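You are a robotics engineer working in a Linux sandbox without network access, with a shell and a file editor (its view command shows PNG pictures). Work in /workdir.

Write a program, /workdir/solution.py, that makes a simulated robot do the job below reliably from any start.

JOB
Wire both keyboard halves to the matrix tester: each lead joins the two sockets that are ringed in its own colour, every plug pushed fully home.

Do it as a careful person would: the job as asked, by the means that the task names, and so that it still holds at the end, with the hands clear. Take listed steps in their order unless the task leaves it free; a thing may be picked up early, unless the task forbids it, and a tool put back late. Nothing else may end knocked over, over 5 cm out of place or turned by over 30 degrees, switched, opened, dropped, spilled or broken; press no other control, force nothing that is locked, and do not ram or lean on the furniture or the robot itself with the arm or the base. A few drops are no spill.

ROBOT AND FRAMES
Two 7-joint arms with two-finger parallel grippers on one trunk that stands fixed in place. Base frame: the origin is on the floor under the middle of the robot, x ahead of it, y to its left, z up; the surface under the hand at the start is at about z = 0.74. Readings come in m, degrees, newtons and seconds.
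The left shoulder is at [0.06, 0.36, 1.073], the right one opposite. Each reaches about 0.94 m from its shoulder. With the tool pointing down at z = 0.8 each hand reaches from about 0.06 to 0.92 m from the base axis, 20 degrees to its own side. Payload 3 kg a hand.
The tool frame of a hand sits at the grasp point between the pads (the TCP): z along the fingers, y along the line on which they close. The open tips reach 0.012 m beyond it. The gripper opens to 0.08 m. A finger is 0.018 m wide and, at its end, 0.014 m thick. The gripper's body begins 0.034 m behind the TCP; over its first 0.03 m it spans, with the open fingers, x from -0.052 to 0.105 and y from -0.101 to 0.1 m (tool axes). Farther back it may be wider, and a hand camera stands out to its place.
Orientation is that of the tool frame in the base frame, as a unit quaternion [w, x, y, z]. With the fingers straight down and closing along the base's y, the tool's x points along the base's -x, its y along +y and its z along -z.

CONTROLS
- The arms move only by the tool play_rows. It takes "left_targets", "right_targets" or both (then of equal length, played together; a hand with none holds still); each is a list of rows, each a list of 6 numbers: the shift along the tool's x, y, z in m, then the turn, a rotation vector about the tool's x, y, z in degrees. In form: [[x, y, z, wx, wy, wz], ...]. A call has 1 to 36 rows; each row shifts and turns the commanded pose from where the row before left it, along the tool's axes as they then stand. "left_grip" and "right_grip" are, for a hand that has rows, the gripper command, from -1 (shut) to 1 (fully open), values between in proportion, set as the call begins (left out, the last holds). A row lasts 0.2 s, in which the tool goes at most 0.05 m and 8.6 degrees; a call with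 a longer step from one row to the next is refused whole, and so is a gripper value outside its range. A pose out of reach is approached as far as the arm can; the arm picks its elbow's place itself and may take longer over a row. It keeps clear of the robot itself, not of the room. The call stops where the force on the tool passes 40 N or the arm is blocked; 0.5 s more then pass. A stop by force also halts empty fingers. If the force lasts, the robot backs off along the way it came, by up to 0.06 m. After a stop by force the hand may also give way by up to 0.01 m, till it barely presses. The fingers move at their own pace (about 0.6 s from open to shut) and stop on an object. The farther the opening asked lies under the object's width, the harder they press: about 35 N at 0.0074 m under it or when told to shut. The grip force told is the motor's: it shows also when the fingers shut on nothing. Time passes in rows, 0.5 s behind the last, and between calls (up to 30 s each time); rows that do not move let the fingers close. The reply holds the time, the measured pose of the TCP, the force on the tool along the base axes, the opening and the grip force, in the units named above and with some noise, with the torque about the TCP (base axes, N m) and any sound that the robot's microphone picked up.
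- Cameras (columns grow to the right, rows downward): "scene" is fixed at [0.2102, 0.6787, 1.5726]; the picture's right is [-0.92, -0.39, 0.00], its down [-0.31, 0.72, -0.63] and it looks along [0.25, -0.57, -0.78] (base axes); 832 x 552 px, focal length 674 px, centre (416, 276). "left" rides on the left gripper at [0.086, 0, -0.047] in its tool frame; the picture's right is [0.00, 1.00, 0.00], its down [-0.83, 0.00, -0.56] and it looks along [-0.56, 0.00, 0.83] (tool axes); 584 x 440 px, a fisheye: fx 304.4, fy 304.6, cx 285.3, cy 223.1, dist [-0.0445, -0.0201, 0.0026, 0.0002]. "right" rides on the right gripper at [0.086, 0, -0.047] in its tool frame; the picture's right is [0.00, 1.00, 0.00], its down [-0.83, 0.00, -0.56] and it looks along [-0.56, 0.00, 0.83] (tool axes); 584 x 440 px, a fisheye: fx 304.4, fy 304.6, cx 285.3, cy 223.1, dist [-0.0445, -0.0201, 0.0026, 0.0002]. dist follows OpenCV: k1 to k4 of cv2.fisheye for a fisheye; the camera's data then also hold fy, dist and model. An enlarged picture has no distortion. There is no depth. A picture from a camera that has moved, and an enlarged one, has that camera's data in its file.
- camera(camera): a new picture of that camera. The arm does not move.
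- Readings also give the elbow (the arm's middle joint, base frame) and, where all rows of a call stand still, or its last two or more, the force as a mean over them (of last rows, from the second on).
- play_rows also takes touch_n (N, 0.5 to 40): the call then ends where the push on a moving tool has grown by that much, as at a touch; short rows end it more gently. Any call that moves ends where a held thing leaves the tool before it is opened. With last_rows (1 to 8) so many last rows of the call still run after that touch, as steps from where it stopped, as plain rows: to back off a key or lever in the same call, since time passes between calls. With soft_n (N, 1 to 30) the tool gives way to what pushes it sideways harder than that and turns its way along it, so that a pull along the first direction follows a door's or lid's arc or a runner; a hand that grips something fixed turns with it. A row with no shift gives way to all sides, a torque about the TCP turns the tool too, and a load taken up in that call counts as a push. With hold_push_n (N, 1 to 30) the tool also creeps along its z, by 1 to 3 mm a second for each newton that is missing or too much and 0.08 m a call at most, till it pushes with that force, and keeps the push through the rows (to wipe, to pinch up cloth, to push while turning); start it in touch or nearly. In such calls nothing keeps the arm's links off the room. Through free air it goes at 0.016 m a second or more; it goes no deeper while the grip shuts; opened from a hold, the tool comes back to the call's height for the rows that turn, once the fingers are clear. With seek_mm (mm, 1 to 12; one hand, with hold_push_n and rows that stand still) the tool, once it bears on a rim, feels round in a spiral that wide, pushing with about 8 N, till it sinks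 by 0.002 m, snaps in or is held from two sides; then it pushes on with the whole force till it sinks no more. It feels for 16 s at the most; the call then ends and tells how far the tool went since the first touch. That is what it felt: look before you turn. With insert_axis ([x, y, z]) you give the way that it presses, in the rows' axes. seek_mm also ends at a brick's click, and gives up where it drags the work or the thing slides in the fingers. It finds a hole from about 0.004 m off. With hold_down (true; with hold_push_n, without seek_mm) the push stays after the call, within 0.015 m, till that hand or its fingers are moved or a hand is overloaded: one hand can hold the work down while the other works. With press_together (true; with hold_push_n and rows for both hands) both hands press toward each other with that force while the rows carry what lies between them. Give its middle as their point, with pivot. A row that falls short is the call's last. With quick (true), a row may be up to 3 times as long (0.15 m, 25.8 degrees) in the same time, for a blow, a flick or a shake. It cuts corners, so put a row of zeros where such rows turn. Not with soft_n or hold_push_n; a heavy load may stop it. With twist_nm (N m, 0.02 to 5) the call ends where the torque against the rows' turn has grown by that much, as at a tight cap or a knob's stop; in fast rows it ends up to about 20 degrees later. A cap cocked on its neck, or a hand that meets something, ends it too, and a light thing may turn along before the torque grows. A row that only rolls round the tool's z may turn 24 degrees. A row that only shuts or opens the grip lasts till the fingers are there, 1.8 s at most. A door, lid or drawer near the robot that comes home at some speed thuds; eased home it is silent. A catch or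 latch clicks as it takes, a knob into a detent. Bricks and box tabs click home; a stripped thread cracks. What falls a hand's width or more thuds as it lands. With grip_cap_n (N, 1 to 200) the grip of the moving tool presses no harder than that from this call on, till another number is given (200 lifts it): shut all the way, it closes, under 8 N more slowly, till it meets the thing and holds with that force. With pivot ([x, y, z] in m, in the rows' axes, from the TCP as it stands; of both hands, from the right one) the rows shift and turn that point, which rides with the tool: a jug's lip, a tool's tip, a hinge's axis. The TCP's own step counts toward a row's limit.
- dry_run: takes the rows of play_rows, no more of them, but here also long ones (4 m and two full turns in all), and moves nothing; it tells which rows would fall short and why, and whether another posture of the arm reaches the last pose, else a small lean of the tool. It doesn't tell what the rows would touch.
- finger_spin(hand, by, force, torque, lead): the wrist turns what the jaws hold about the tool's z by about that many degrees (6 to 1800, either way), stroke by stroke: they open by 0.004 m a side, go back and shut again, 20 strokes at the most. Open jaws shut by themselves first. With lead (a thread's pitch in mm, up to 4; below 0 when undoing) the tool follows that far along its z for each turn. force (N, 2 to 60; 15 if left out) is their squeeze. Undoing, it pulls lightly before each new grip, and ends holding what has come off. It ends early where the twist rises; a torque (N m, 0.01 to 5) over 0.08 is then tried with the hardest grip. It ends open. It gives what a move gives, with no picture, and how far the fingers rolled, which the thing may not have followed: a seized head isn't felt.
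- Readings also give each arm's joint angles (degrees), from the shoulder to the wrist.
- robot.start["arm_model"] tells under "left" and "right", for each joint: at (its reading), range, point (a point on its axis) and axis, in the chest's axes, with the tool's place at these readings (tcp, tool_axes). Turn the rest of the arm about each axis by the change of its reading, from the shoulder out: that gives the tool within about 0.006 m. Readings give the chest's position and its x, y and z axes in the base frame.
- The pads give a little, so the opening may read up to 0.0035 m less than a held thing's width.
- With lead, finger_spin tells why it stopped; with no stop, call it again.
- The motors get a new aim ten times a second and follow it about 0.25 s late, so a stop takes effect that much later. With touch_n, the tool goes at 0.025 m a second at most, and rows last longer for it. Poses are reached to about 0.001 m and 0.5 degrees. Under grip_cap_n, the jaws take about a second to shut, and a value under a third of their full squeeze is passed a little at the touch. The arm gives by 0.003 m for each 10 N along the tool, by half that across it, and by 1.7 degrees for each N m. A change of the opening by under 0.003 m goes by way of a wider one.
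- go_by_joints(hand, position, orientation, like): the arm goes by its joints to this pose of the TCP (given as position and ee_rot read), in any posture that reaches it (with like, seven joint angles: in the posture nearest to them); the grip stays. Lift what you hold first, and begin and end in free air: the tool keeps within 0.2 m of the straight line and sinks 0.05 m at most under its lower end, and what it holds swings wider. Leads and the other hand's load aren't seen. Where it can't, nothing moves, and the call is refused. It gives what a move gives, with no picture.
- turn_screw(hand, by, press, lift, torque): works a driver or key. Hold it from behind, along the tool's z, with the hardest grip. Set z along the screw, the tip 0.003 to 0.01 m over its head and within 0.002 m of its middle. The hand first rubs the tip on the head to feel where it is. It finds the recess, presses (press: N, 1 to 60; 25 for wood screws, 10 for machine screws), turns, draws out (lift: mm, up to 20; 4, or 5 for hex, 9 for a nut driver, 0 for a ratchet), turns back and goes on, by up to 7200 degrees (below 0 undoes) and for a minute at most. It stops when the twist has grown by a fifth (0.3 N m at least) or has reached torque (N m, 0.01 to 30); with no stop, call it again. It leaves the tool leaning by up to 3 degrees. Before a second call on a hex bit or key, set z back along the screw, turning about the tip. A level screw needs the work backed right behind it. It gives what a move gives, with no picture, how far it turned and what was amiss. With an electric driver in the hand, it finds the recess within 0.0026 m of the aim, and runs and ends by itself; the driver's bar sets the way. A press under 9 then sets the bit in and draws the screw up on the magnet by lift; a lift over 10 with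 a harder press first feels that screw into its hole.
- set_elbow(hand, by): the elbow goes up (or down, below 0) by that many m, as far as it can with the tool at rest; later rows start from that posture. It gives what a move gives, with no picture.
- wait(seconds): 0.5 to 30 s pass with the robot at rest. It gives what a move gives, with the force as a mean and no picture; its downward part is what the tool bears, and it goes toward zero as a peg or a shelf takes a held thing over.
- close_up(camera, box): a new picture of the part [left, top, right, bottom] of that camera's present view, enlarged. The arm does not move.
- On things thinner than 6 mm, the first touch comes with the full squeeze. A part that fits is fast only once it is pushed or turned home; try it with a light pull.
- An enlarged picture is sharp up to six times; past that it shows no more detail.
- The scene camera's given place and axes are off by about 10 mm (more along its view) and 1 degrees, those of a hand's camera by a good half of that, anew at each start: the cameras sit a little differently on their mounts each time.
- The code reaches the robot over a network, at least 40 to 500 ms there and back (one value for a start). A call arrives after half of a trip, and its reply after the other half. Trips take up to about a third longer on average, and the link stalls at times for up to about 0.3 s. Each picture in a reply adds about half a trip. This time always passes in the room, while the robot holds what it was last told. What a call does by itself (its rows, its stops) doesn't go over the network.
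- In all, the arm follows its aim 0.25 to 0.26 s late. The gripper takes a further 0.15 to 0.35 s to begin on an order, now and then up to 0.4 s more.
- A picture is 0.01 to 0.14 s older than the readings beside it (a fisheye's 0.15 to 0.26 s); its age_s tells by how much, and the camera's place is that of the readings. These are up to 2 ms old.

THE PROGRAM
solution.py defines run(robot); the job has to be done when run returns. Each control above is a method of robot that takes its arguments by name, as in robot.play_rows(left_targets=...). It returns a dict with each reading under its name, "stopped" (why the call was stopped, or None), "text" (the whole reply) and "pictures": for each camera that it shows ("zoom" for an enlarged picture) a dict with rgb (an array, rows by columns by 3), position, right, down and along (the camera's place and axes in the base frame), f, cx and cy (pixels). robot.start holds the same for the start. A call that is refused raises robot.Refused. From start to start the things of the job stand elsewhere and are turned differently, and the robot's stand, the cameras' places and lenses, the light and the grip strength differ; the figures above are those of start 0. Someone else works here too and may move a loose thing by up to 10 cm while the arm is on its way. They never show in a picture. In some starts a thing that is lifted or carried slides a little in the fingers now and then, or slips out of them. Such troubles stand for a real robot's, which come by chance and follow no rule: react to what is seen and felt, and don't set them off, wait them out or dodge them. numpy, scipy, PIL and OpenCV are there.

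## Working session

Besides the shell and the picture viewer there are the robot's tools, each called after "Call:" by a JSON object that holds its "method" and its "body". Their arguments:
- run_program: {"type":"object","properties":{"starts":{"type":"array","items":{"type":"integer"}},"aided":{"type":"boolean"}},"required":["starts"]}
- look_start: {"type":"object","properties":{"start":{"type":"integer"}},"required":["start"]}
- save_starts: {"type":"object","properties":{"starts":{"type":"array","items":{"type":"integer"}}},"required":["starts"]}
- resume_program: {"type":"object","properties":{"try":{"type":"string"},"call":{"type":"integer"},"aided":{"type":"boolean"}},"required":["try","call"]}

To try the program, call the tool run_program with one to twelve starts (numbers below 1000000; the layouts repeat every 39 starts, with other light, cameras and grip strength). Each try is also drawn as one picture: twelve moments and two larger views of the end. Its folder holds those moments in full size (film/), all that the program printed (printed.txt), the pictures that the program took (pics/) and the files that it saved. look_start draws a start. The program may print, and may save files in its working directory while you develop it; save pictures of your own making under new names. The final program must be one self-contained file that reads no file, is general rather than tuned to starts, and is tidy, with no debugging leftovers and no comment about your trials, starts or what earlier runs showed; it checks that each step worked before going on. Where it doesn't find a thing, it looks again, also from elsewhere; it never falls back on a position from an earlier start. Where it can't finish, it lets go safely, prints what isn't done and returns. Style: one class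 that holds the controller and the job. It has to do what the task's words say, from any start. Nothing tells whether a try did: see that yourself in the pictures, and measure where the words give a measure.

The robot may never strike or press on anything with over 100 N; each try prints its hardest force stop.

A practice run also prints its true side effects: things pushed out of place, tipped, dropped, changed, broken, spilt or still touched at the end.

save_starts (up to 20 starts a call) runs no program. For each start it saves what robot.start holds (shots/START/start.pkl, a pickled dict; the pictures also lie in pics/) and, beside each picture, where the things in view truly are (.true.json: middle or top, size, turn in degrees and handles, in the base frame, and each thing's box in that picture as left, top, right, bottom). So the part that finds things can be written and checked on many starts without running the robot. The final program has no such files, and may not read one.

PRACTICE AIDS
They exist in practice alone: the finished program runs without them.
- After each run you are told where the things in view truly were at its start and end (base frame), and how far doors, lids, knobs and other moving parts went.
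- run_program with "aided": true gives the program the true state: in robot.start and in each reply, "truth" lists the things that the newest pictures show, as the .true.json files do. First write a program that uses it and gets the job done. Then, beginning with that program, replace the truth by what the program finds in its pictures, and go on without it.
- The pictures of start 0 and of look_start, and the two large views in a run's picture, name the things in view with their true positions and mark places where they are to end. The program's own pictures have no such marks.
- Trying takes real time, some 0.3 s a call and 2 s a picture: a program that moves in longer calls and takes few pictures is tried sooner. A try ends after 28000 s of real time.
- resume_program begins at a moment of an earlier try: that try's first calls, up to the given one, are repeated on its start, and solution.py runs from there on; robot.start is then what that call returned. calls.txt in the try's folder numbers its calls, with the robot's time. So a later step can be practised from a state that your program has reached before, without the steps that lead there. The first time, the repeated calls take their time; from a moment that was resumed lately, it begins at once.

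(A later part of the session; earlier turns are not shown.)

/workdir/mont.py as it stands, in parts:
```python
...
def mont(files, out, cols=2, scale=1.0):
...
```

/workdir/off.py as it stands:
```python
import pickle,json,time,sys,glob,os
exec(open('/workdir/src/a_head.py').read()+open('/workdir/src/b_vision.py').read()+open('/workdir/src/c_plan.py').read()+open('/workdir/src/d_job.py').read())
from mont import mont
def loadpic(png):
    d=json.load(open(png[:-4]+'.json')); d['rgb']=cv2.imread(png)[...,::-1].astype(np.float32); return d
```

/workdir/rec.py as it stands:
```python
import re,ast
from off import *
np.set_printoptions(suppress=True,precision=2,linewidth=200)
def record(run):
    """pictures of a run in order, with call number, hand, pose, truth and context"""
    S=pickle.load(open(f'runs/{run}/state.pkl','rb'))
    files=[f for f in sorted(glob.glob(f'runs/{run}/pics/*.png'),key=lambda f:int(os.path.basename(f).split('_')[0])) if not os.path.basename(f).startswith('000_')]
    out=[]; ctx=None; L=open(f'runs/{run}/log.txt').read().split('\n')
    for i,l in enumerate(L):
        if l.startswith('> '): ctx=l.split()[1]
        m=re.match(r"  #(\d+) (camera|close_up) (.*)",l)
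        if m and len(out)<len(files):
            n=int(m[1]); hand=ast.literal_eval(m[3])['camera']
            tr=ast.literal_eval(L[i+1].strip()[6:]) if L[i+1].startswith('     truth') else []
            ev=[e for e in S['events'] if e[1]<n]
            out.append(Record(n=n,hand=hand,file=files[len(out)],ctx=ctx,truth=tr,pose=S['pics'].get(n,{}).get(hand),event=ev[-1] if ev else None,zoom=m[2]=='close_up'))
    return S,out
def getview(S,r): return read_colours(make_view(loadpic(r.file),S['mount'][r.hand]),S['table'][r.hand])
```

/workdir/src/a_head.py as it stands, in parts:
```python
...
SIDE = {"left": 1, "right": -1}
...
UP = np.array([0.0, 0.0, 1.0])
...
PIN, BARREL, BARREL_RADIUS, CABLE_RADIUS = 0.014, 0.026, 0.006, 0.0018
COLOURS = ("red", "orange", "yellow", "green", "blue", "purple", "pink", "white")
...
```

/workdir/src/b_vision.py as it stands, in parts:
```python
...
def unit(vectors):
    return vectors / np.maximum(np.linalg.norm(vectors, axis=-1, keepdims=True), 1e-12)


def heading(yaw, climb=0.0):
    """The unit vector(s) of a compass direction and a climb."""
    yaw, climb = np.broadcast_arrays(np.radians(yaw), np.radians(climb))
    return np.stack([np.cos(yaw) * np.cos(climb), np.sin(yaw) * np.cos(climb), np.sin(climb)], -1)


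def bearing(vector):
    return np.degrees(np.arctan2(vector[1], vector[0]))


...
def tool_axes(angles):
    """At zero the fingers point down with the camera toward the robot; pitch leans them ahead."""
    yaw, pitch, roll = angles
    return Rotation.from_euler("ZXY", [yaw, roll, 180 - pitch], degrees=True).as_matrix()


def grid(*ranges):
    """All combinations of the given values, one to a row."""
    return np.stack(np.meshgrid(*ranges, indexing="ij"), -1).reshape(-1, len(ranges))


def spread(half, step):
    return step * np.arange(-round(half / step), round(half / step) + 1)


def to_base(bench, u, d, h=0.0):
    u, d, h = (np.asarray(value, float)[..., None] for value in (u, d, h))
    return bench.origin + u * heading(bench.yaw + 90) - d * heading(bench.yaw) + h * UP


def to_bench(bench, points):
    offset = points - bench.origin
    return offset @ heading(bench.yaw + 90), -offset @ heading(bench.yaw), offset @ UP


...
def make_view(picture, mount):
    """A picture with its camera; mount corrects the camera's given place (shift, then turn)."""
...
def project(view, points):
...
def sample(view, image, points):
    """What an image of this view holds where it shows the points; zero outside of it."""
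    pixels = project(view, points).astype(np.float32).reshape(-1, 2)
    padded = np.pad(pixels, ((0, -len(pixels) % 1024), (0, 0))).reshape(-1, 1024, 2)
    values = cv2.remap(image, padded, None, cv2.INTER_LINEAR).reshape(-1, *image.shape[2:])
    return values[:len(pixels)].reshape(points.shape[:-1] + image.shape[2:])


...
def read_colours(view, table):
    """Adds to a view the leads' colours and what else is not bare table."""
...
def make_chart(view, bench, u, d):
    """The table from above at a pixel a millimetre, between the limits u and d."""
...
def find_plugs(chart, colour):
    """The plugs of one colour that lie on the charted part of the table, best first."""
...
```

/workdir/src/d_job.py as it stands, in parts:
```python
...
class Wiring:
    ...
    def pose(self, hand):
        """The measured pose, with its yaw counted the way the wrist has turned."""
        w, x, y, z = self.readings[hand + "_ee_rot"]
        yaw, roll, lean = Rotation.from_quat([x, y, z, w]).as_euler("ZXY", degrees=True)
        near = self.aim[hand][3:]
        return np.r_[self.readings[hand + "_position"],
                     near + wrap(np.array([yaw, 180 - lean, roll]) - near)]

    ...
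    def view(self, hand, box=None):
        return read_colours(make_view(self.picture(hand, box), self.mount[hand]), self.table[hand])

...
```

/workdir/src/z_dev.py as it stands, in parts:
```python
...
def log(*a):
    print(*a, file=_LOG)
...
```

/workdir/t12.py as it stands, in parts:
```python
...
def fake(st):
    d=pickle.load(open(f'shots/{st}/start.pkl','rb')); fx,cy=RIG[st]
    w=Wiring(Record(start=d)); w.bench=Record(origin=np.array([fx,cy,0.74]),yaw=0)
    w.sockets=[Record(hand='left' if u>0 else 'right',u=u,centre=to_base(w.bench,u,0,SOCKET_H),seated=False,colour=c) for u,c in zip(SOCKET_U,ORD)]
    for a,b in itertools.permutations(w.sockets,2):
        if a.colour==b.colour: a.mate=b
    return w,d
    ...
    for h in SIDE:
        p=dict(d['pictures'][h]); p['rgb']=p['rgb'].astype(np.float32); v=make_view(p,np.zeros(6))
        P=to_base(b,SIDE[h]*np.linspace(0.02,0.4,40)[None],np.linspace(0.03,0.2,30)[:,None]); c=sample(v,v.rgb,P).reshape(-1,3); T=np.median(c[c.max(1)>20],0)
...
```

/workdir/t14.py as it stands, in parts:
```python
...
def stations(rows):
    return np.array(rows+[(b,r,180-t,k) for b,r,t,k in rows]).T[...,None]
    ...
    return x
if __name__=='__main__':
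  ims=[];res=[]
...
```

```bash
cd /workdir && cat > t18.py <<'E'
from t12 import *
out={}
ims=[]
for st in range(20):
    w,d=fake(st); b=w.bench
    for h in SIDE:
        p=dict(d['pictures'][h]); p['rgb']=p['rgb'].astype(np.float32); v=make_view(p,np.zeros(6))
        P=to_base(b,SIDE[h]*np.linspace(0.02,0.4,40)[None],np.linspace(0.03,0.2,30)[:,None]); c=sample(v,v.rgb,P).reshape(-1,3); T=np.median(c[c.max(1)>20],0)
        read_colours(v,T); ch=make_chart(v,b,sorted((-0.16*SIDE[h],0.58*SIDE[h])),(0.004,0.33))
        L=[]
        for k in (range(4) if h=='left' else range(4,8)):
            ps=sorted([(round(SIDE[h]*to_bench(b,p.middle)[0]*1000),round(to_bench(b,p.middle)[1]*1000)) for p in find_plugs(ch,k)])
            L.append((np.mean([q[1] for q in ps]) if ps else 999,COLOURS[k][:2],ps))
        L.sort()
        print(st,h[0],' '.join('%s%s'%(c,str(ps).replace(' ','')) for _,c,ps in L))
E
python3 t18.py
```

```text
0 l ye[(67,20),(409,53)] gr[(70,75),(411,107)] re[(42,154),(383,147)] or[]
0 r bl[(143,75),(478,147)] pi[(19,96),(359,144)] wh[(89,232),(432,190)] pu[(1,244)]
1 l ye[(37,61),(390,92)] re[(29,147),(384,162)] gr[(6,249),(361,228)] or[(114,262),(466,298)]
1 r bl[(167,57),(508,20)] pi[(86,65),(430,84)] wh[(36,141),(380,175)] pu[(-6,289),(335,237)]
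2 l ye[(46,122),(389,37)] re[(-62,60),(276,165)] gr[(95,206),(443,253)] or[(23,241),(375,262)]
2 r bl[(54,143),(377,45)] pi[(86,104),(422,138)] pu[(-11,188),(322,246)] wh[(90,244),(431,216)]
3 l re[(65,63),(419,68)] ye[(41,132),(394,143)] gr[] or[]
3 r bl[(44,65),(384,28)] pi[(-12,169),(323,101)] pu[(146,265),(473,172)] wh[(104,186),(437,259)]
4 l gr[] or[] re[] ye[]
4 r pi[(125,140),(462,25)] wh[(179,74),(526,154)] bl[(-36,81),(305,167)] pu[(-30,302)]
5 l ye[(14,71),(354,121)] re[(57,165),(379,48)] gr[] or[]
5 r bl[(73,141),(412,61)] pi[(86,93),(434,118)] pu[(178,136),(526,135)] wh[(45,189)]
6 l ye[(-8,66),(335,63)] re[(61,142),(403,175)] or[(468,218)] gr[(-47,291),(280,188)]
6 r pi[(112,27),(461,12)] wh[(29,154),(359,55)] bl[(-19,98),(317,123)] pu[(-31,277),(312,233)]
7 l ye[(76,83),(413,7)] re[(56,137),(401,148)] gr[(20,203),(352,274)] or[(101,226),(435,251)]
7 r pi[(106,70),(444,28)] wh[(41,126),(380,82)] bl[(4,177),(342,162)] pu[(152,185),(481,266)]
8 l ye[(93,118),(429,25)] re[(22,149),(371,122)] gr[(46,208),(393,173)] or[(69,246),(417,274)]
8 r bl[(21,49),(361,39)] pi[(39,110),(380,97)] wh[(52,185),(391,222)] pu[(23,239),(359,296)]
9 l ye[(-36,100),(300,80)] re[(40,162),(376,145)] gr[(98,211),(433,207)] or[(35,257),(370,283)]
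9 r pi[(-16,36),(317,79)] bl[(112,138),(436,54)] pu[(139,187),(457,251)] wh[(59,228),(391,211)]
10 l ye[(104,46),(444,83)] gr[] or[] re[]
10 r pi[(154,33),(490,12)] wh[(14,78),(345,76)] bl[(482,106)] pu[]
11 l ye[(65,12),(395,76)] re[(-20,44),(315,81)] gr[(32,162),(366,124)] or[(61,278),(397,269)]
11 r pi[(49,116),(395,101)] bl[(137,168),(467,81)] wh[(132,126),(479,139)] pu[(40,244),(384,258)]
12 l re[(58,79),(400,66)] ye[(34,154),(374,115)] gr[(36,252),(369,173)] or[(125,267),(464,240)]
12 r pi[(83,56)] bl[(164,162),(491,54)] wh[(39,186),(384,137)] pu[(500,201)]
13 l ye[(53,84),(385,37)] gr[(29,116),(363,136)] re[(34,163),(371,178)] or[(28,301),(366,293)]
13 r bl[(57,72),(401,36)] pi[(93,115),(440,134)] wh[(40,202),(388,173)] pu[(81,255),(427,258)]
14 l ye[(-72,36),(261,102)] gr[(33,150),(353,45)] re[(70,74),(400,151)] or[(133,237),(472,245)]
14 r pi[(63,105),(410,48)] bl[(62,167),(413,164)] wh[(143,218),(487,136)] pu[(28,266),(377,248)]
15 l re[(2,48),(347,31)] ye[(33,85),(378,108)] gr[] or[]
15 r bl[(492,50)] pi[] pu[] wh[]
16 l re[(-61,46),(268,158)] ye[(57,120),(404,95)] or[(26,168),(357,275)] gr[(30,271),(356,192)]
16 r bl[(-27,56),(323,55)] pi[(74,125),(424,132)] wh[(146,201),(482,96)] pu[(102,264),(451,275)]
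17 l re[(78,25),(418,66)] ye[(3,53),(340,119)] gr[(73,214),(416,230)] or[(87,262),(428,289)]
17 r pi[(109,99),(463,104)] wh[(-75,183),(258,67)] bl[(64,160),(417,152)] pu[(151,198),(505,211)]
18 l ye[(71,38),(421,50)] re[(56,134),(405,161)] or[(170,173),(509,248)] gr[(37,275),(382,227)]
18 r pi[(63,80),(407,7)] bl[(160,143),(504,65)] wh[(443,198)] pu[]
19 l ye[(95,31),(444,57)] re[(92,150),(432,142)] gr[(102,192),(438,105)] or[(23,273),(370,262)]
19 r bl[(172,37),(507,118)] pi[(-1,50),(333,116)] wh[(21,165),(363,187)] pu[(-37,230),(301,220)]
```

```bash
cd /workdir && cat > t17.py <<'E'
from rec import *
ims=[]
for run in ('007_start12','007_start0'):
    S,P=record(run)
    seen=set()
    for r in P:
        if not r.zoom or r.event[1] in seen: continue
        seen.add(r.event[1])
        v=getview(S,r)
        ims.append(np.ascontiguousarray((255*(v.rgb[:360,180:380,::-1]/255)**0.7).astype(np.uint8)))
mont([ims[i] for i in (1,2,4,6,10,11,12,13,14,15,17,21)],'view/a.png',6,1.4)
E
python3 t17.py | tail -30
```

```text
(no output)
```

View /workdir/view/a.png

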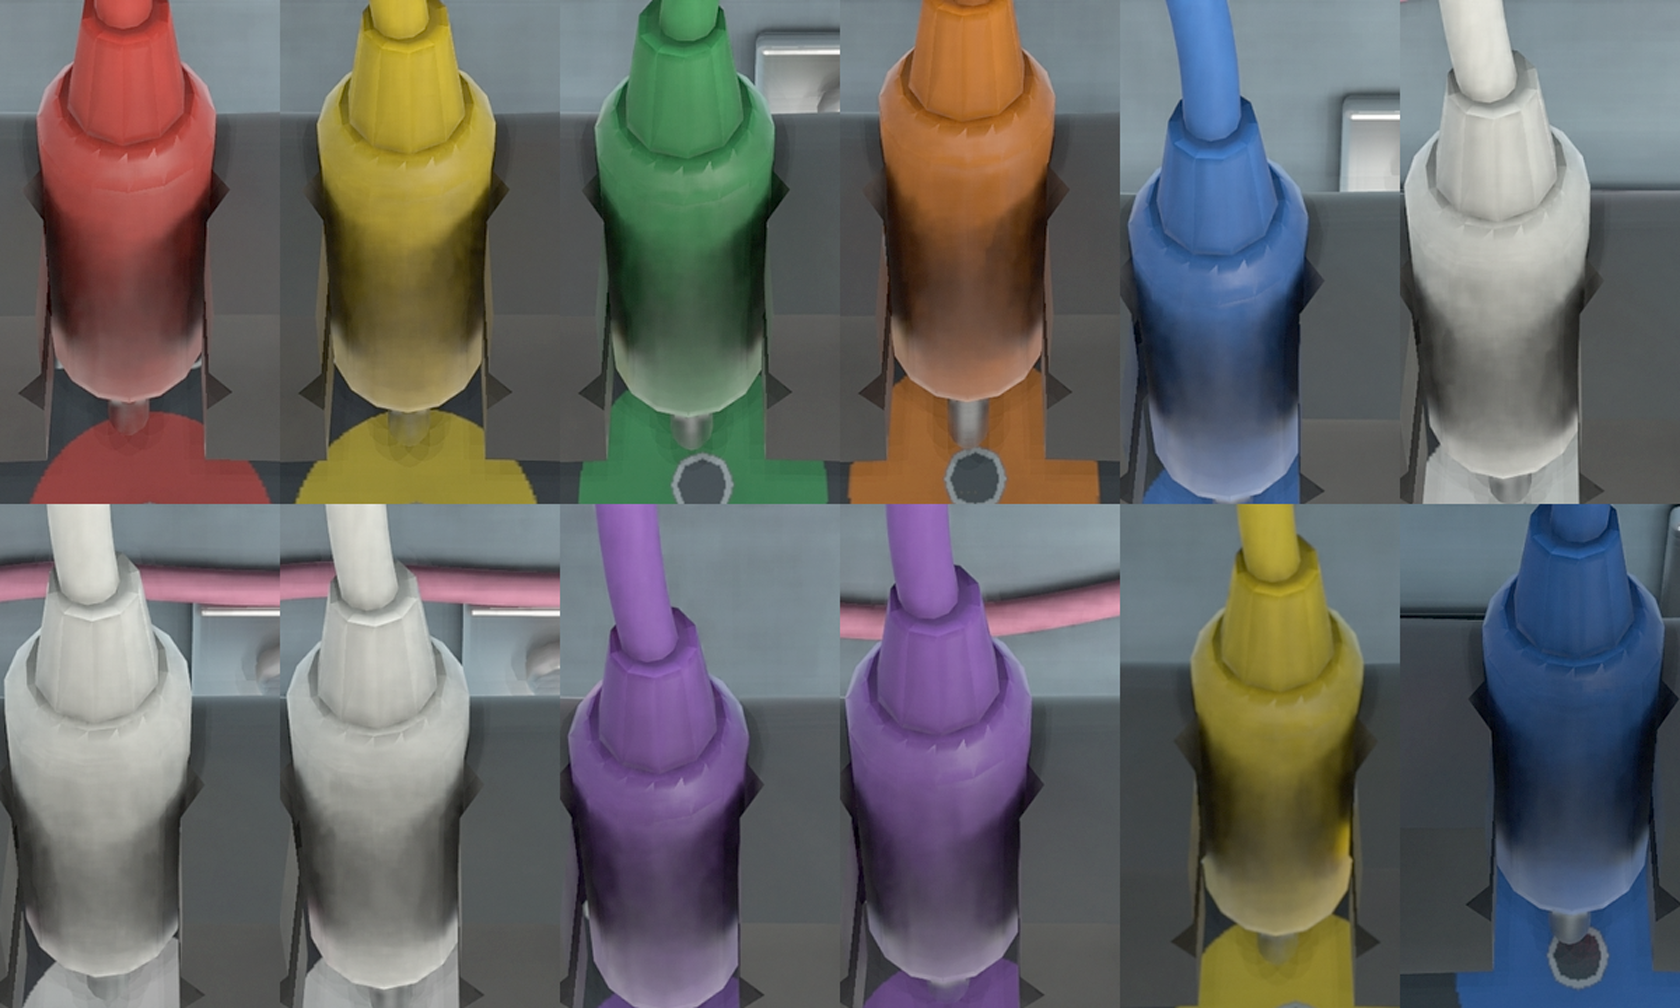

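```bash
cd /workdir && cat > t19.py <<'E'
from rec import *
R=0.0059
def mirrored(st): return np.array(st+[(b,r,180-t) for b,r,t in st])
FRONT=mirrored([(0.001,R,t) for t in (15,30,45,58,70,83)])
CREASE=mirrored([(0.028,0.0038,t) for t in (20,40,60,80)])
REAR=mirrored([(0.024,R,0),(0.0255,R,0),(0.026,R,-12),(0.026,R,-24),(0.026,R,-36)]+[(b,0.0038-(b-0.028)*1.1/8,0) for b in (0.031,0.0325,0.034,0.0355)])
def contour(view,noses,axes,stations,margin):
    sight=unit(view.position-noses+axes*BARREL/2); side=unit(np.cross(axes,sight))
    top=np.cross(side,axes)
    back,radius,turn=stations.T[...,None]
    rim=np.cos(np.radians(turn))*side[:,None]+np.sin(np.radians(turn))*top[:,None]
    return noses[:,None]-back*axes[:,None]+(radius+margin)*rim
def fit_held(view,nose,axis,dbg=None,doubt=np.array([0.004,0.001,0.002,0.04,0.2])):
    light=np.log(cv2.GaussianBlur(view.rgb,(0,0),1.0)+15)
    ST=np.r_[FRONT,CREASE,REAR]; signed=np.arange(len(ST))<len(FRONT)+len(CREASE); front=np.arange(len(ST))<len(FRONT)
    def edges(noses,axes,m=0,w=0.00015):
        step=sample(view,light,contour(view,noses,axes,ST,m-w))-sample(view,light,contour(view,noses,axes,ST,m+w))
        return np.where(signed,np.maximum(step.max(-1),0)*1.7,np.linalg.norm(step,axis=-1))
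    side=unit(np.cross(axis,UP)); up=np.cross(side,axis); frame=np.array([axis,side,up])
    sight=unit(nose-view.position); across=np.array([side,np.cross(side,sight)])
    g=grid(spread(0.0016,0.0002),spread(0.007,0.00015)); shifts=g@across
    sc=np.sqrt(np.minimum(edges(nose+shifts,np.tile(axis,(len(shifts),1))),0.6))
    ends=[]
    for part,back in ((front,0.001),(~front,0.028)):
        ends.append(nose-back*axis+shifts[sc[:,part].mean(1).argmax()])
    def posed(x): return (nose+x[:3]@frame)[None],unit(axis+x[3:]@frame[1:])[None]
    px=project(view,np.array(ends))
    def m0(x):
        n,a=posed(x); return np.r_[(project(view,n-np.array([[0.001],[0.028]])*a)-px).ravel(),x/doubt]
    x=least_squares(m0,np.zeros(5),x_scale=doubt).x; x0=x.copy()
    for reach in (0.0007,0.0004):
        ms=spread(reach,0.00004)
        steps=np.array([edges(*posed(x),m,0.0001)[0] for m in ms])
        px=np.array([project(view,contour(view,*posed(x),ST,m)[0]) for m in ms])
        edge=px[steps.argmax(0),np.arange(px.shape[1])]; nrm=unit(px[-1]-px[0])
        w=np.clip(steps.max(0)/0.12,0,1)
        def misses(x): return np.r_[w*((project(view,contour(view,*posed(x),ST,0)[0])-edge)*nrm).sum(1)/1.5,x/doubt]
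        r=least_squares(misses,x,loss='cauchy',x_scale=doubt); x=r.x
    if dbg is not None: dbg.append((edge,project(view,contour(view,*posed(x),ST,0)[0]),r.fun[:-5]*1.5,x0,w))
    n,a=posed(x); return n[0],a[0],np.mean(w*(np.abs(r.fun[:-5])<1.3))
if __name__=='__main__':
  ims=[];res=[];E=[]
  for run in ('007_start12','007_start0'):
    S,P=record(run); seen=set()
    for r in P:
        if not r.zoom: continue
        v=getview(S,r); hand,held,sock=r.event[2]
        A=tool_axes(r.pose[3:]); nose=r.pose[:3]+A@np.array([-0.015,0,0.0075]); ax=heading(r.pose[3],r.pose[4])
        dbg=[]; n,a,q=fit_held(v,nose,ax,dbg=dbg)
        cl=np.degrees(np.arcsin(a[2])); c=n-0.011*a
        t=min(r.truth,key=lambda t:np.linalg.norm(t[0]-c)) if r.truth else None
        if t: E.append(np.r_[(c-t[0])*1e3,cl-(t[1]-90),hand=='left'])
        res.append(dbg[0][2])
        if r.event[1] in seen: continue
        seen.add(r.event[1])
        print(run[-2:],r.n,COLOURS[held.colour],'nose',(n-r.pose[:3])@A*1e3,'climb %.1f yaw %.1f'%(cl-r.pose[4],bearing(a)-r.pose[3]),'err' ,t and E[-1][:4],'q %.2f'%q)
        im=np.ascontiguousarray((255*(v.rgb[...,::-1]/255)**0.7).astype(np.uint8))
        for q in dbg[0][1]: cv2.circle(im,tuple(np.round(q).astype(int)),2,(0,255,0) if held.colour!=3 else (0,0,255),-1)
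        ims.append(im[:400,180:380])
  E=np.array(E); print(np.median(E[E[:,4]==1],0),E[E[:,4]==1].std(0),np.median(E[E[:,4]==0],0),E[E[:,4]==0].std(0))
  print(np.median(res,0)); mont(ims[:24],'view/a.png',8,0.9)
E
python3 t19.py
```

```text
12 47 red nose [-17.63  -0.43   5.88] climb 2.8 yaw 0.3 err [ 0.98 -0.69  0.1  -0.19] q 0.87
12 80 red nose [-15.04  -0.36   5.69] climb -0.0 yaw -0.2 err [ 1.45 -0.07  0.23  0.1 ] q 0.76
12 115 yellow nose [-15.12  -0.35   5.57] climb 0.3 yaw -0.1 err [ 1.09 -0.71  1.04 -0.89] q 0.92
12 136 yellow nose [-18.    -0.54   7.17] climb -0.4 yaw 0.2 err [ 0.66 -0.31  0.91 -0.54] q 0.87
12 158 green nose [-15.86  -0.37   5.55] climb 0.8 yaw 0.4 err [ 1.74 -0.2  -0.13 -0.26] q 0.82
12 214 orange nose [-16.43  -0.14   6.12] climb 0.1 yaw 0.3 err [0.94 0.09 0.64 0.11] q 0.84
12 247 orange nose [-14.64  -0.51   5.89] climb 3.9 yaw -0.3 err [ 0.76 -0.86  0.23  0.14] q 0.84
12 282 green nose [-15.53  -0.47   4.83] climb 8.4 yaw 0.1 err [ 0.63 -0.27  0.96  0.26] q 0.83
12 329 green nose [-15.7   -0.48   7.25] climb 1.1 yaw -0.1 err [ 3.86 -0.91 -0.92  1.  ] q 0.71
12 370 blue nose [-14.2   -0.47   5.58] climb 6.3 yaw -0.4 err [-0.19 -0.48  0.11 -0.04] q 0.82
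12 412 blue nose [-15.6   -0.43   6.4 ] climb 0.6 yaw 0.2 err [-0.89 -0.28  0.32 -0.68] q 0.82
12 434 white nose [-11.4   -0.66   6.12] climb 0.8 yaw -0.1 err None q 0.95
12 455 white nose [-10.59  -0.42   6.13] climb -0.0 yaw -0.4 err None q 0.97
12 478 white nose [-12.85  -0.45   6.09] climb 2.0 yaw 0.0 err None q 0.90
12 500 purple nose [-15.91  -0.45   6.15] climb 0.1 yaw 0.1 err None q 0.79
12 534 purple nose [-11.44  -0.49   6.51] climb -0.9 yaw -0.5 err None q 0.83
t0 46 yellow nose [-16.42  -0.65   6.71] climb -0.4 yaw 0.5 err [ 0.95 -0.44  1.07 -0.45] q 0.89
t0 68 yellow nose [-15.03  -0.49   6.97] climb -0.6 yaw -0.1 err [-0.08 -0.88  1.49 -0.27] q 0.89
t0 90 green nose [-17.02  -0.58   5.2 ] climb 2.8 yaw 0.5 err [ 0.3  -0.43  0.91 -0.32] q 0.92
t0 137 green nose [-13.95  -0.86   5.45] climb -0.1 yaw 0.2 err [ 0.5  -1.03  0.74 -0.05] q 0.89
t0 170 green nose [-14.12  -0.74   5.57] climb -0.4 yaw -0.3 err [ 0.91 -0.63  1.15 -0.12] q 0.84
t0 224 blue nose [-12.86  -0.39   6.78] climb -0.5 yaw 0.3 err [-0.89 -0.78 -0.04 -0.3 ] q 0.84
t0 254 pink nose [-14.98  -0.16   6.39] climb 1.5 yaw 0.1 err None q 0.94
[ 0.97 -0.41  0.4  -0.05  1.  ] [0.87 0.35 0.55 0.48 0.  ] [-0.65 -0.46 -0.14 -0.17  0.  ] [0.41 0.18 0.29 0.33 0.  ]
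[-0.16  0.08 -0.38  0.33 -0.03 -0.04  0.1   0.06 -0.46  0.47 -0.2   0.29 -1.15  0.26 -0.28  0.53 -0.69  0.07  0.35  0.27 -0.19 -0.53  0.65  3.72  3.57 -2.11 -0.56 -0.36  0.48 -0.49 -0.86  0.58 -0.08
  3.63 -2.02 -0.26 -0.18  0.34]
```

```bash
cd /workdir && cat > t20.py <<'E'
from rec import *
def find_hole(view,centre,yaw):
    across=heading(yaw+90); turns=np.linspace(0,2*np.pi,48,endpoint=False)
    spokes=np.cos(turns)[:,None]*across+np.sin(turns)[:,None]*UP
    light=np.log(cv2.GaussianBlur(view.rgb,(0,0),1.5)+15)
    places=centre+grid(*[spread(0.004,0.00015)]*2)@np.array([across,UP])
    out=[]
    for r,w in ((0.0024,0.0003),(0.0031,0.0003),(0.012,0.0003)):
        st=np.linalg.norm(sample(view,light,places[:,None]+(r-w)*spokes)-sample(view,light,places[:,None]+(r+w)*spokes),axis=-1)
        sc=np.sqrt(st).mean(1); out.append((places[sc.argmax()]-centre,sc.max()))
    return out
for run in ('007_start12','007_start0'):
    S,P=record(run); seen={}
    for r in P:
        if not r.zoom: continue
        seen[r.event[1]]=seen.get(r.event[1],0)+1
        if seen[r.event[1]]>2: continue
        v=getview(S,r); hand,held,sock=r.event[2]
        print(run[-2:],r.n,COLOURS[held.colour],'%.0f'%r.pose[4],*['%s %.2f'%(o[1:]*1e3,s) for o,s in find_hole(v,sock.centre,S['bench'].yaw)])
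E
python3 t20.py; for r in 007_start12 007_start0; do grep -E "^> carry.*point|^> pick|^!!" runs/$r/log.txt | sed -E 's/> carry.*\{hand=(l|r)[a-z]* u=([-0-9.]*).*(\{cost.*)/carry \1 \2 \3/; s/> pick.*plug=(\{[^}]*\}).*/   pick \1/' | cut -c1-150; done
```

```text
12 47 red 5 [-0.15  0.3 ] 0.87 [ 0.15 -0.15] 0.95 [0.15 0.15] 0.63
12 53 red 5 [-0.45 -0.75] 0.87 [-0.3 -0.3] 0.99 [-0.15  0.15] 0.64
12 80 red -3 [ 0.  -0.6] 0.87 [ 0.15 -0.15] 1.00 [0.3  0.15] 0.75
12 86 red -3 [-0.15 -0.9 ] 0.88 [ 0.15 -0.45] 1.00 [ 0.15 -0.15] 0.76
12 115 yellow -0 [ 0.3  -0.15] 0.87 [ 0.3  -0.15] 0.86 [0.15 0.  ] 0.98
12 136 yellow 4 [ 0.15 -0.3 ] 0.85 [ 0.15 -0.3 ] 0.87 [0.15 0.  ] 0.84
12 158 green 3 [ 0.   -0.75] 0.84 [ 0.3 -0.3] 0.91 [0.3 0. ] 0.55
12 164 green 3 [-0.15  0.3 ] 0.84 [ 0.   -0.15] 0.87 [0.15 0.15] 0.55
12 214 orange 3 [0. 0.] 0.85 [ 0.3  -0.45] 0.92 [0.15 0.  ] 0.74
12 220 orange 3 [-0.15  0.15] 0.85 [ 0.15 -0.3 ] 0.92 [0. 0.] 0.76
12 247 orange 5 [-0.15  0.3 ] 0.86 [ 0.   -0.15] 0.87 [0.   0.15] 0.70
12 253 orange 5 [-0.45  0.  ] 0.86 [-0.3 -0.3] 0.89 [-0.3  -0.15] 0.71
12 282 green -0 [-0.15  0.3 ] 0.85 [ 0.15 -0.15] 0.93 [0.15 0.  ] 0.66
12 288 green -0 [-0.3   0.15] 0.85 [ 0.  -0.3] 0.93 [0. 0.] 0.69
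12 329 green 3 [0.  0.3] 0.85 [ 0.3  -0.15] 0.92 [0.3  0.15] 0.55
12 335 green 3 [-0.15  0.3 ] 0.85 [ 0.   -0.15] 0.93 [0.15 0.15] 0.57
12 370 blue 5 [0.9 0.6] 0.81 [0.45 0.  ] 0.78 [0.3 0.3] 0.57
12 376 blue 5 [0.9  0.45] 0.87 [0.45 0.  ] 0.79 [0.45 0.3 ] 0.58
12 412 blue 3 [0.3 0. ] 0.86 [0.3 0. ] 0.90 [0.3 0.3] 0.59
12 434 white 5 [ 0.3  -0.15] 0.95 [0.3 0. ] 0.56 [0.15 0.3 ] 0.77
12 455 white 3 [0.3 0. ] 0.93 [0.45 0.15] 0.57 [0.3 0.3] 0.86
12 478 white 5 [0.15 0.  ] 0.91 [0.3  0.15] 0.56 [0.15 0.3 ] 0.82
12 500 purple -0 [ 0.3  -0.15] 0.85 [ 0.3  -0.15] 0.78 [0.3 0. ] 0.65
12 506 purple -0 [ 0.   -0.45] 0.86 [ 0.   -0.45] 0.77 [ 0.   -0.15] 0.63
12 534 purple -0 [ 0.6 -0.3] 0.85 [ 0.6 -0.3] 0.77 [0.45 0.15] 0.65
t0 46 yellow 3 [ 0.   -0.15] 0.83 [ 0.   -0.15] 0.86 [0.   0.15] 0.80
t0 68 yellow 3 [0.15 0.  ] 0.90 [0.15 0.  ] 0.86 [0.  0.3] 0.79
t0 90 green 5 [0.75 0.3 ] 0.84 [ 0.3  -0.15] 0.81 [0.45 0.15] 0.58
t0 96 green 5 [-0.45  0.45] 0.84 [0.   0.15] 0.87 [0.  0.3] 0.56
t0 137 green 5 [-0.3   0.45] 0.86 [-0.15  0.  ] 0.92 [0.   0.15] 0.56
t0 143 green 5 [-0.6  0.6] 0.86 [-0.45  0.15] 0.92 [-0.45  0.45] 0.57
t0 170 green 4 [-0.15  0.3 ] 0.80 [ 0.15 -0.15] 0.89 [0.   0.15] 0.52
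t0 224 blue 10 [0.6  0.75] 0.80 [0.45 0.  ] 0.78 [0.3  0.45] 0.58
t0 230 blue 10 [1.05 0.6 ] 0.85 [0.6 0. ] 0.81 [0.45 0.45] 0.56
t0 254 pink -0 [0.6  0.15] 0.82 [0.6  0.15] 0.45 [0.45 0.3 ] 1.03
   pick {colour=0 middle=(0.6104 0.3583 0.7461) yaw=88.5 climb=0 match=0.9953}
carry l 0.279 {cost=1.1 point=(0.5639 -0.1002 0.7461) yaw=79.79}
   pick {colour=0 middle=(0.5289 -0.0494 0.7461) yaw=-91 climb=0 match=0.8992}
   pick {colour=2 middle=(0.5613 0.3313 0.7461) yaw=84 climb=0 match=0.9981}
carry l 0.057 {cost=0.03217 point=(0.5776 0.3394 0.7461) yaw=-82.21}
   pick {colour=2 middle=(0.5661 0.2783 0.7461) yaw=76 climb=0 match=0.9934}
   pick {colour=3 middle=(0.5019 0.3257 0.7461) yaw=76 climb=0 match=0.9985}
carry l 0.243 {cost=0 point=(0.4070 -0.0623 0.7461) yaw=49.79}
!! insert the plug does not go in
   pick {colour=3 middle=(0.4199 -0.0494 0.7461) yaw=-80 climb=0 match=0.9964}
!! pick the plug can't be taken as it was planned
   pick {colour=1 middle=(0.4343 0.4226 0.7461) yaw=91.5 climb=0 match=0.9813}
carry l 0.315 {cost=0 point=(0.4650 -0.0297 0.7461) yaw=61.79}
   pick {colour=1 middle=(0.4752 0.0324 0.7461) yaw=-92.5 climb=0 match=0.9965}
   pick {colour=3 middle=(0.5405 0.2036 0.7461) yaw=-10 climb=0 match=0.995}
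carry l 0.243 {cost=0 point=(0.4070 -0.0623 0.7461) yaw=49.79}
!! insert the plug does not go in
   pick {colour=3 middle=(0.4120 -0.0899 0.7461) yaw=-91.5 climb=0 match=0.9896}
carry l 0.243 {cost=0 point=(0.4070 -0.0623 0.7461) yaw=49.79}
!! press_home the plug did not go home
!! insert the plug did not go home
   pick {colour=4 middle=(0.6202 -0.5365 0.7461) yaw=-72.5 climb=0 match=0.9858}
carry r -0.243 {cost=0 point=(0.4974 0.0161 0.7461) yaw=-68.21}
   pick {colour=4 middle=(0.4750 -0.0456 0.7461) yaw=92.5 climb=0 match=0.9994}
!! pick the plug can't be taken as it was planned
   pick {colour=4 middle=(0.4750 -0.0458 0.7461) yaw=92.5 climb=0 match=0.9994}
   pick {colour=7 middle=(0.5371 -0.4302 0.7461) yaw=-81.5 climb=0 match=0.9955}
carry r -0.129 {cost=0 point=(0.5063 -0.4953 0.7461) yaw=69.79}
   pick {colour=7 middle=(0.5111 -0.4473 0.7461) yaw=-90 climb=0 match=0.9989}
!! press_home the plug did not go home
!! insert the plug did not go home
   pick {colour=7 middle=(0.5327 -0.3330 0.7461) yaw=-20 climb=0 match=0.9986}
   pick {colour=5 middle=(0.4220 -0.2064 0.7461) yaw=100 climb=0 match=1}
carry r -0.057 {cost=0 point=(0.4956 -0.4191 0.7461) yaw=67.79}
   pick {colour=5 middle=(0.5008 -0.3669 0.7461) yaw=-92.5 climb=0 match=0.9997}
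   pick {colour=2 middle=(0.6174 0.3583 0.7458) yaw=96 climb=0 match=0.9797}
carry l 0.207 {cost=0 point=(0.5071 -0.1569 0.7458) yaw=69.79}
   pick {colour=2 middle=(0.5060 -0.1069 0.7458) yaw=-97.5 climb=0 match=0.9717}
   pick {colour=3 middle=(0.5634 0.3615 0.7458) yaw=94 climb=0 match=0.9925}
carry l 0.243 {cost=0 point=(0.4961 -0.1166 0.7458) yaw=67.79}
!! insert the plug does not go in
   pick {colour=3 middle=(0.5358 0.2146 0.7458) yaw=24 climb=0 match=0.9895}
carry l 0.243 {cost=0 point=(0.4961 -0.1166 0.7458) yaw=67.79}
   pick {colour=3 middle=(0.5231 -0.0829 0.7458) yaw=-91.5 climb=0 match=0.9885}
!! press_home the plug did not go home
!! insert the plug did not go home
   pick {colour=6 middle=(0.5359 -0.4092 0.7458) yaw=-102.5 climb=0 match=0.9808}
!! pick the plug can't be taken as it was planned
   pick {colour=6 middle=(0.5830 -0.0682 0.7458) yaw=82.5 climb=0 match=0.9799}
!! pick the plug can't be taken as it was planned
   pick {colour=4 middle=(0.5334 -0.5272 0.7458) yaw=-102.5 climb=0 match=0.9924}
carry r -0.021 {cost=2.353 point=(0.4844 -0.3784 0.7458) yaw=65.79}
!! press_home the plug did not go home
!! insert the plug did not go home
   pick {colour=6 middle=(0.5359 -0.4098 0.7458) yaw=-100 climb=0 match=0.9794}
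carry r -0.093 {cost=0 point=(0.5394 -0.4696 0.7458) yaw=75.79}
   pick {colour=6 middle=(0.5434 -0.4180 0.7458) yaw=-84 climb=0 match=0.9689}
!! carry the right hand did not get there: stopped in row 16 (right hand): the arm was blocked; the commanded pose is now the measured one
```

```bash
cd /workdir && tail -32 runs/007_start0/log.txt | grep -v "^ *File\|^    [a-z]" | cut -c1-330 | head -24; grep -n "forearm" -r runs/007_start0/*.txt | cut -c1-400 | head; grep -A1 "elbow" runs/009_start0/log.txt | grep elbow | cut -c1-150
```

```text
!! carry the right hand did not get there: stopped in row 16 (right hand): the arm was blocked; the commanded pose is now the measured one
> let_go
  #274 t=426/838 r 8 rows (0.6111 -0.3681 0.8391 -8.6 -2.7 0.1450) err [79.1  2.1 49.3  0.2  0.1  0.1] F [0.5, -0.5, 0.3] w 0.0107 stopped in row 2 (right hand): the arm was blocked (forearm on something outside); the commanded pose is now the measured one 
  #275 t=428/842 r 3 rows (0.5971 -0.3625 0.8266 -8.0 -2.6 0.0440) err [65.1  7.7 66.8  0.8  0.1  0. ] F [0.6, 0.1, 0.2] w 0.0107 touch_n=4 stopped in row 1 (right hand): the arm was blocked (forearm on something outside); the commanded pose is now the measured one 
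  #276 t=429/845 r 1 rows (0.5972 -0.3629 0.8264 -7.9 -2.6 -0.0677) err [ 0.1 -0.4 -0.2  0.1  0.  -0.1] F [0.9, 0.1, -2.0] w 0.0187 right_grip=-0.525  thud
  #277 t=430/847 r 1 rows (0.5965 -0.3619 0.8291 -7.7 -2.6 -0.1768) err [ -0.6   0.6 -10.7   0.3   0.   -0.2] F [0.0, 0.2, -0.4] w 0.0187 stopped in row 1 (right hand): the arm was blocked; the commanded pose is now the measured one 
> inspect right
  #278 t=432/849 r 8 rows (0.6302 -0.1278 0.8628 -0.2292 -0.0007 0.3438) err [ 1.3 -2.1  0.  -0.  -0.   0.3] F [-0.1, -1.1, 0.1] w 0.0796 right_grip=1.0  
  #279 camera {'camera': 'right'}
     truth []
  #280 t=435/854 r 6 rows (0.6285 -0.3112 0.8615 -0.2292 -0.0007 0.3438) err [ 0.3  0.5 -1.3 -0.  -0.   0.3] F [0.4, -0.1, -0.7] w 0.0796 right_grip=1.0  
  #281 camera {'camera': 'right'}
     truth []
  #282 t=436/858 l 1 rows (0.4219 0.4702 1.0775 -0.2290 -0.2290 -0.1150) err [ 1.9  0.2 -2.5 -0.2 -0.2 -0.1] F [0.1, 0.3, 0.0] w 0.08  
  #283 t=438/861 r 9 rows (0.5304 -0.3865 0.9643 -0.1132 0.4580 0.3442) err [ 110.4   83.5 -115.7   -0.1    0.5    0.3] F [-0.2, -0.3, 0.2] w 0.0796 stopped in row 6 (right hand): the arm was blocked; the commanded pose is now the measured one 
Traceback (most recent call last):
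<run_path>.Setback: the right hand did not get there: stopped in row 6 (right hand): the arm was blocked; the commanded pose is now the measured one

runs/007_start0/log.txt:571:  #274 t=426/838 r 8 rows (0.6111 -0.3681 0.8391 -8.6 -2.7 0.1450) err [79.1  2.1 49.3  0.2  0.1  0.1] F [0.5, -0.5, 0.3] w 0.0107 stopped in row 2 (right hand): the arm was blocked (forearm on something outside); the commanded pose is now the measured one 
runs/007_start0/log.txt:572:  #275 t=428/842 r 3 rows (0.5971 -0.3625 0.8266 -8.0 -2.6 0.0440) err [65.1  7.7 66.8  0.8  0.1  0. ] F [0.6, 0.1, 0.2] w 0.0107 touch_n=4 stopped in row 1 (right hand): the arm was blocked (forearm on something outside); the commanded pose is now the measured one 
        elbow 1 [-0.0347, -0.3682, 1.3855] [-5.4, -31.1, -10.4, 147.4, -5.8, 63.3, -11.8]
        elbow 17 [0.0402, -0.3367, 1.3957] [10.6, -16.9, 17.3, 139.1, 5.7, 57.3, 24.1]
        elbow 19 [0.2016, -0.3355, 1.3675] [3.8, 11.2, 11.1, 131.1, -3.1, 37.8, 17.6]
        elbow 21 [0.2215, -0.3322, 1.3574] [1.3, 15.8, 17.1, 125.5, -18.1, 46.2, -43.0]
        elbow 23 [0.2123, -0.2987, 1.3559] [33.3, 15.6, -21.2, 140.3, -25.3, 1.2, 39.8]
        elbow 27 [0.2002, -0.3082, 1.3623] [28.2, 13.1, -15.9, 130.2, 21.1, 39.6, 71.7]
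        elbow 29 [0.2686, -0.296, 1.3188] [19.6, 26.6, -7.0, 108.1, 8.3, 65.5, 8.6]
        elbow 31 [-0.0457, -0.3978, 1.3792] [5.9, -33.3, -20.6, 147.3, -12.3, 64.7, -6.4]
        elbow 191 [0.2019, -0.3261, 1.3655] [18.8, 11.9, -8.2, 113.5, 5.6, 74.8, 8.3]
        elbow 194 [0.2094, -0.3463, 1.3638] [17.7, 12.9, -22.0, 141.7, 11.4, 26.4, 88.5]
        elbow 200 [0.2009, -0.3249, 1.3664] [16.7, 11.5, -6.1, 114.2, 5.1, 74.2, 8.3]
        elbow 203 [0.2479, -0.2638, 1.322] [24.5, 25.4, 5.1, 121.6, -15.8, 27.5, -40.2]
        elbow 209 [0.2017, -0.3234, 1.3674] [18.6, 11.5, -8.1, 114.0, 5.5, 74.2, 8.1]
        elbow 212 [0.2256, -0.3682, 1.3534] [8.9, 16.6, -26.5, 136.9, 15.5, 28.8, 72.7]
        elbow 221 [0.0322, -0.4314, 1.3921] [37.2, -24.1, -29.6, 131.2, -3.4, 64.5, -55.6]
        elbow 222 [0.2345, -0.2065, 1.3021] [49.2, 31.1, -21.1, 116.3, 11.6, 26.3, 22.1]
        elbow 236 [0.1888, -0.2218, 1.3378] [57.6, 21.4, -24.0, 132.8, 7.3, 19.2, 29.2]
        elbow 240 [0.2, -0.3049, 1.3632] [37.7, 13.4, -28.5, 113.4, 9.7, 74.9, 4.4]
        elbow 243 [0.2136, -0.3037, 1.3602] [41.1, 17.4, -43.8, 140.5, 24.4, 29.3, 77.1]
        elbow 251 [0.0854, -0.4355, 1.3918] [53.3, -17.9, -51.4, 120.2, -14.8, 71.4, -67.7]
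        elbow 252 [0.227, -0.1919, 1.2952] [57.2, 34.0, -37.2, 114.9, 30.3, 41.4, 1.9]
        elbow 262 [0.192, -0.2759, 1.3606] [55.3, 16.3, -47.3, 114.1, 15.0, 75.2, 0.7]
        elbow 265 [0.2142, -0.2559, 1.3416] [54.6, 24.9, -57.0, 138.3, 39.8, 33.7, 49.5]
        elbow 273 [0.2559, -0.2705, 1.3186] [38.6, 28.7, -39.5, 122.9, 28.7, 40.6, -11.9]
        elbow 278 [0.2352, -0.2036, 1.3006] [53.2, 32.7, -32.6, 112.0, 26.0, 42.5, 5.4]
        elbow 280 [0.245, -0.2612, 1.3259] [41.1, 27.5, -36.1, 121.9, 27.0, 38.4, -13.4]
        elbow 283 [0.1176, -0.3895, 1.3918] [46.3, -6.2, -49.8, 140.8, -6.1, 42.9, 1.4]
```

View /workdir/runs/007_start0/film.png

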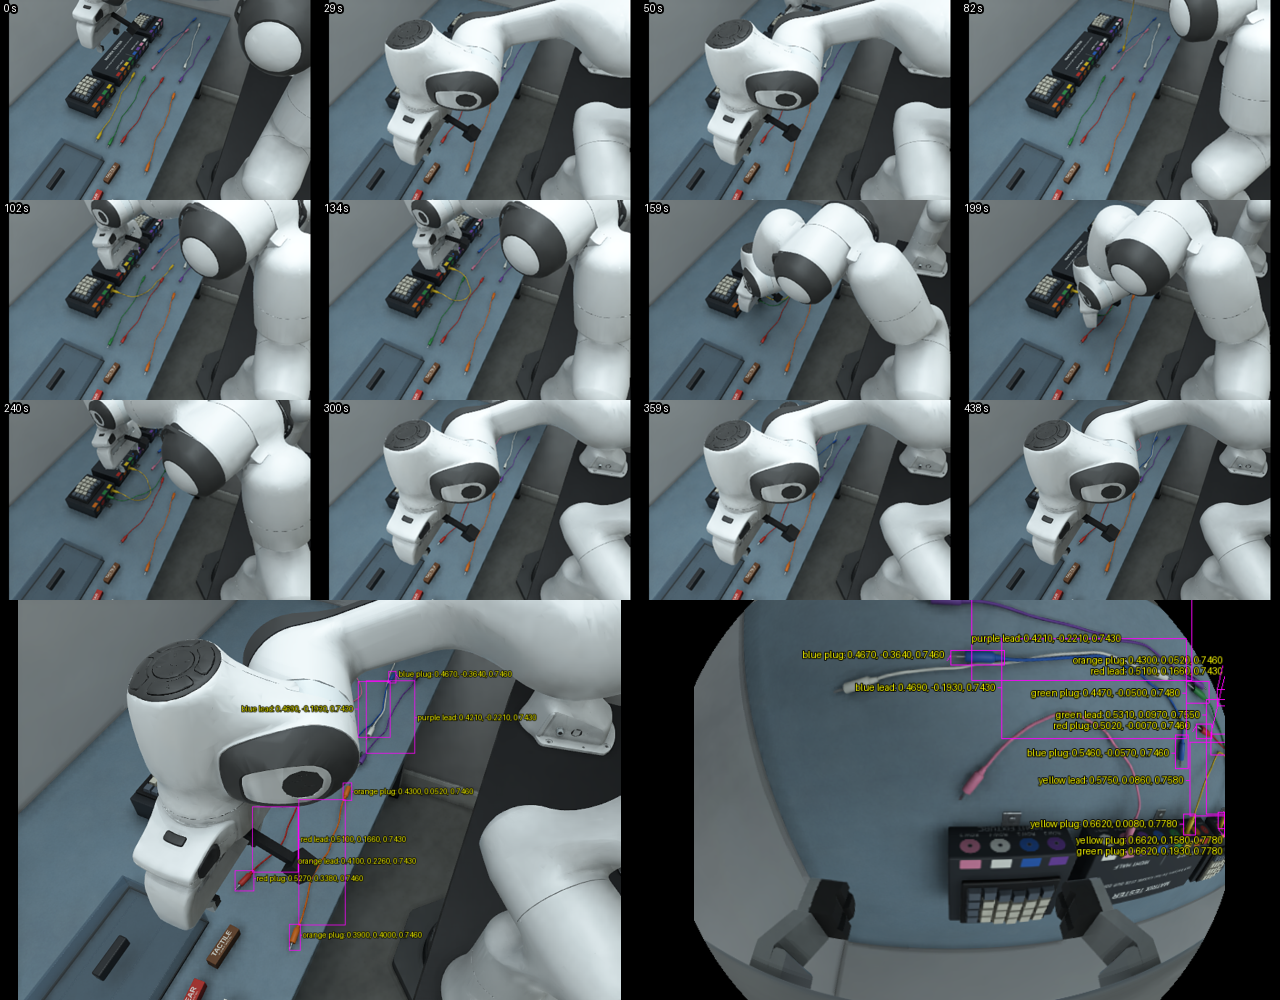

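```bash
cd /workdir && grep -h -B1 -A1 "touch_n=4 stopped" runs/007_start12/log.txt runs/007_start0/log.txt | cut -c1-330 | head -20; grep -h "touch_n=4" runs/007_start12/log.txt runs/007_start0/log.txt | awk '{print $1,$5,$9}' | tr '\n' ';'; cat runs/007_start12/printed.txt | tail -12 | cut -c1-200
```

```text
  #151 t=241/427 l 1 rows (0.5023 0.3269 0.7673 76.2 0.0707 0.0902) err [1.3 0.2 2.1 0.4 0.1 0.2] F [0.0, 0.5, -0.2] w 0.0187  
  #152 t=243/428 l 3 rows (0.5021 0.3260 0.7522 75.7 0.0703 0.0904) err [1.2 0.4 1.6 0.1 0.2 0.3] F [0.0, 1.2, -0.6] w 0.0187 touch_n=4 stopped in row 3 (left hand): the force on the tool changed by as much as was asked; the commanded pose now lies on the row's line, as far along as the tool got 
  #153 t=245/431 l 1 rows (0.5021 0.3259 0.7522 75.7 0.0703 0.0904) err [ 0.  -0.1  0.   0.   0.   0. ] F [0.3, 0.3, 0.5] w 0.0108 left_grip=-1.0  
--
  #207 t=321/594 l 1 rows (0.4333 0.4209 0.7654 90.6 -0.1621 0.0009) err [ 1.5 -3.1  1.   0.3 -0.3  0. ] F [0.2, 0.0, 0.5] w 0.0195  
  #208 t=323/595 l 3 rows (0.4332 0.4213 0.7527 90.6 -0.2427 0.0824) err [ 0.8 -2.8  1.   0.4 -0.6  0.1] F [0.5, -0.1, 0.0] w 0.0195 touch_n=4 stopped in row 3 (left hand): the force on the tool passed its limit at 40 N (the readings are from after the stop); the commanded pose is now the measured one 
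  #209 t=324/597 l 1 rows (0.4331 0.4213 0.7527 90.6 -0.2427 0.0824) err [-0.1  0.   0.   0.   0.   0. ] F [-0.2, -0.7, -0.7] w 0.0108 left_grip=-1.0  
--
  #363 t=540/1184 r 1 rows (0.6216 -0.5379 0.7683 -72.8 -1.0781 -0.0824) err [-0.9  1.2  3.2 -0.1 -0.  -0.2] F [-0.1, -0.1, 0.3] w 0.019  
  #364 t=542/1187 r 4 rows (0.6205 -0.5363 0.7525 -72.8 -1.1460 0.0099) err [-1.4  1.8  2.8 -0.3 -0.2 -0.2] F [0.7, 0.6, -0.3] w 0.019 touch_n=4 stopped in row 4 (right hand): the force on the tool changed by as much as was asked; the commanded pose now lies on the row's line, as far along as the tool got 
  #365 t=543/1190 r 1 rows (0.6198 -0.5373 0.7526 -72.2 -1.1459 0.0156) err [-0.7 -1.   0.1  0.6  0.   0. ] F [1.6, -0.5, 0.0] w 0.0108 right_grip=-1.0  
--
  #427 t=636/1420 r 1 rows (0.5380 -0.4308 0.7678 -81.6 -1.2813 0.2570) err [ 0.6 -0.7  1.7  0.2  0.   0.1] F [0.8, 0.8, 0.3] w 0.0187  
  #428 t=638/1422 r 3 rows (0.5384 -0.4305 0.7525 -81.6 -0.9819 -0.0901) err [ 1.  -0.8  1.3  0.1  0.  -0. ] F [0.4, -0.1, 0.7] w 0.0187 touch_n=4 stopped in row 3 (right hand): the force on the tool changed by as much as was asked; the commanded pose now lies on the row's line, as far along as the tool got 
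  #429 t=639/1424 r 1 rows (0.5384 -0.4304 0.7525 -81.6 -0.9819 -0.0901) err [0.  0.1 0.  0.  0.  0. ] F [-0.2, -0.5, -0.5] w 0.0107 right_grip=-1.0  
--
  #493 t=736/1642 r 1 rows (0.4225 -0.2075 0.7662 99.8 -0.0877 -0.0738) err [-1.4  0.1  0.7 -0.2 -0.2 -0.1] F [0.0, 0.3, -0.5] w 0.0189  
  #494 t=737/1643 r 3 rows (0.4225 -0.2081 0.7524 100.3 -0.0879 -0.0734) err [-1.  -0.5  0.4  0.1 -0.3 -0.2] F [0.4, -0.2, 0.8] w 0.0189 touch_n=4 stopped in row 3 (right hand): the force on the tool changed by as much as was asked; the commanded pose now lies on the row's line, as far along as the tool got 
  #495 t=739/1645 r 1 rows (0.4225 -0.2081 0.7524 100.3 -0.0879 -0.0734) err [0. 0. 0. 0. 0. 0.] F [-1.4, 0.6, 0.2] w 0.0106 right_grip=-1.0  
--
#40 rows 88.4;#41 rows 88.4;#75 rows -92.3;#108 rows 84.2;#109 rows 84.2;#131 rows 76.1;#152 rows 75.7;#188 rows -0.3466;#208 rows 90.6;#242 rows -92.6;#275 rows -11.4;#276 rows -11.4;#312 rows -0.1146;#323 rows -91.6;#348 rows -0.5725;#364 rows -72.8;#407 rows 91.1;#428 rows -81.6;#450 rows -90.2;#462 rows -0.2354;#473 rows -19.9;#494 rows 100.3;#528 rows -92.6;#529 rows -92.6;#40 rows 96.0;#62 rows -97.7;#63 rows -97.2;#84 rows 94.1;#120 rows -0.3541;#131 rows 24.1;#165 rows -91.5;#177 rows -0.4624;#217 rows -102.3;#218 rows -102.9;#237 rows -0.1451;#248 rows -101.4;#270 rows -84.2;#275 rows -8.0;the plug does not go in
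the plug can't be taken as it was planned
the plug does not go in
the plug did not go home
the plug can't be taken as it was planned
the plug did not go home
no plug can be taken
no plug can be taken
```

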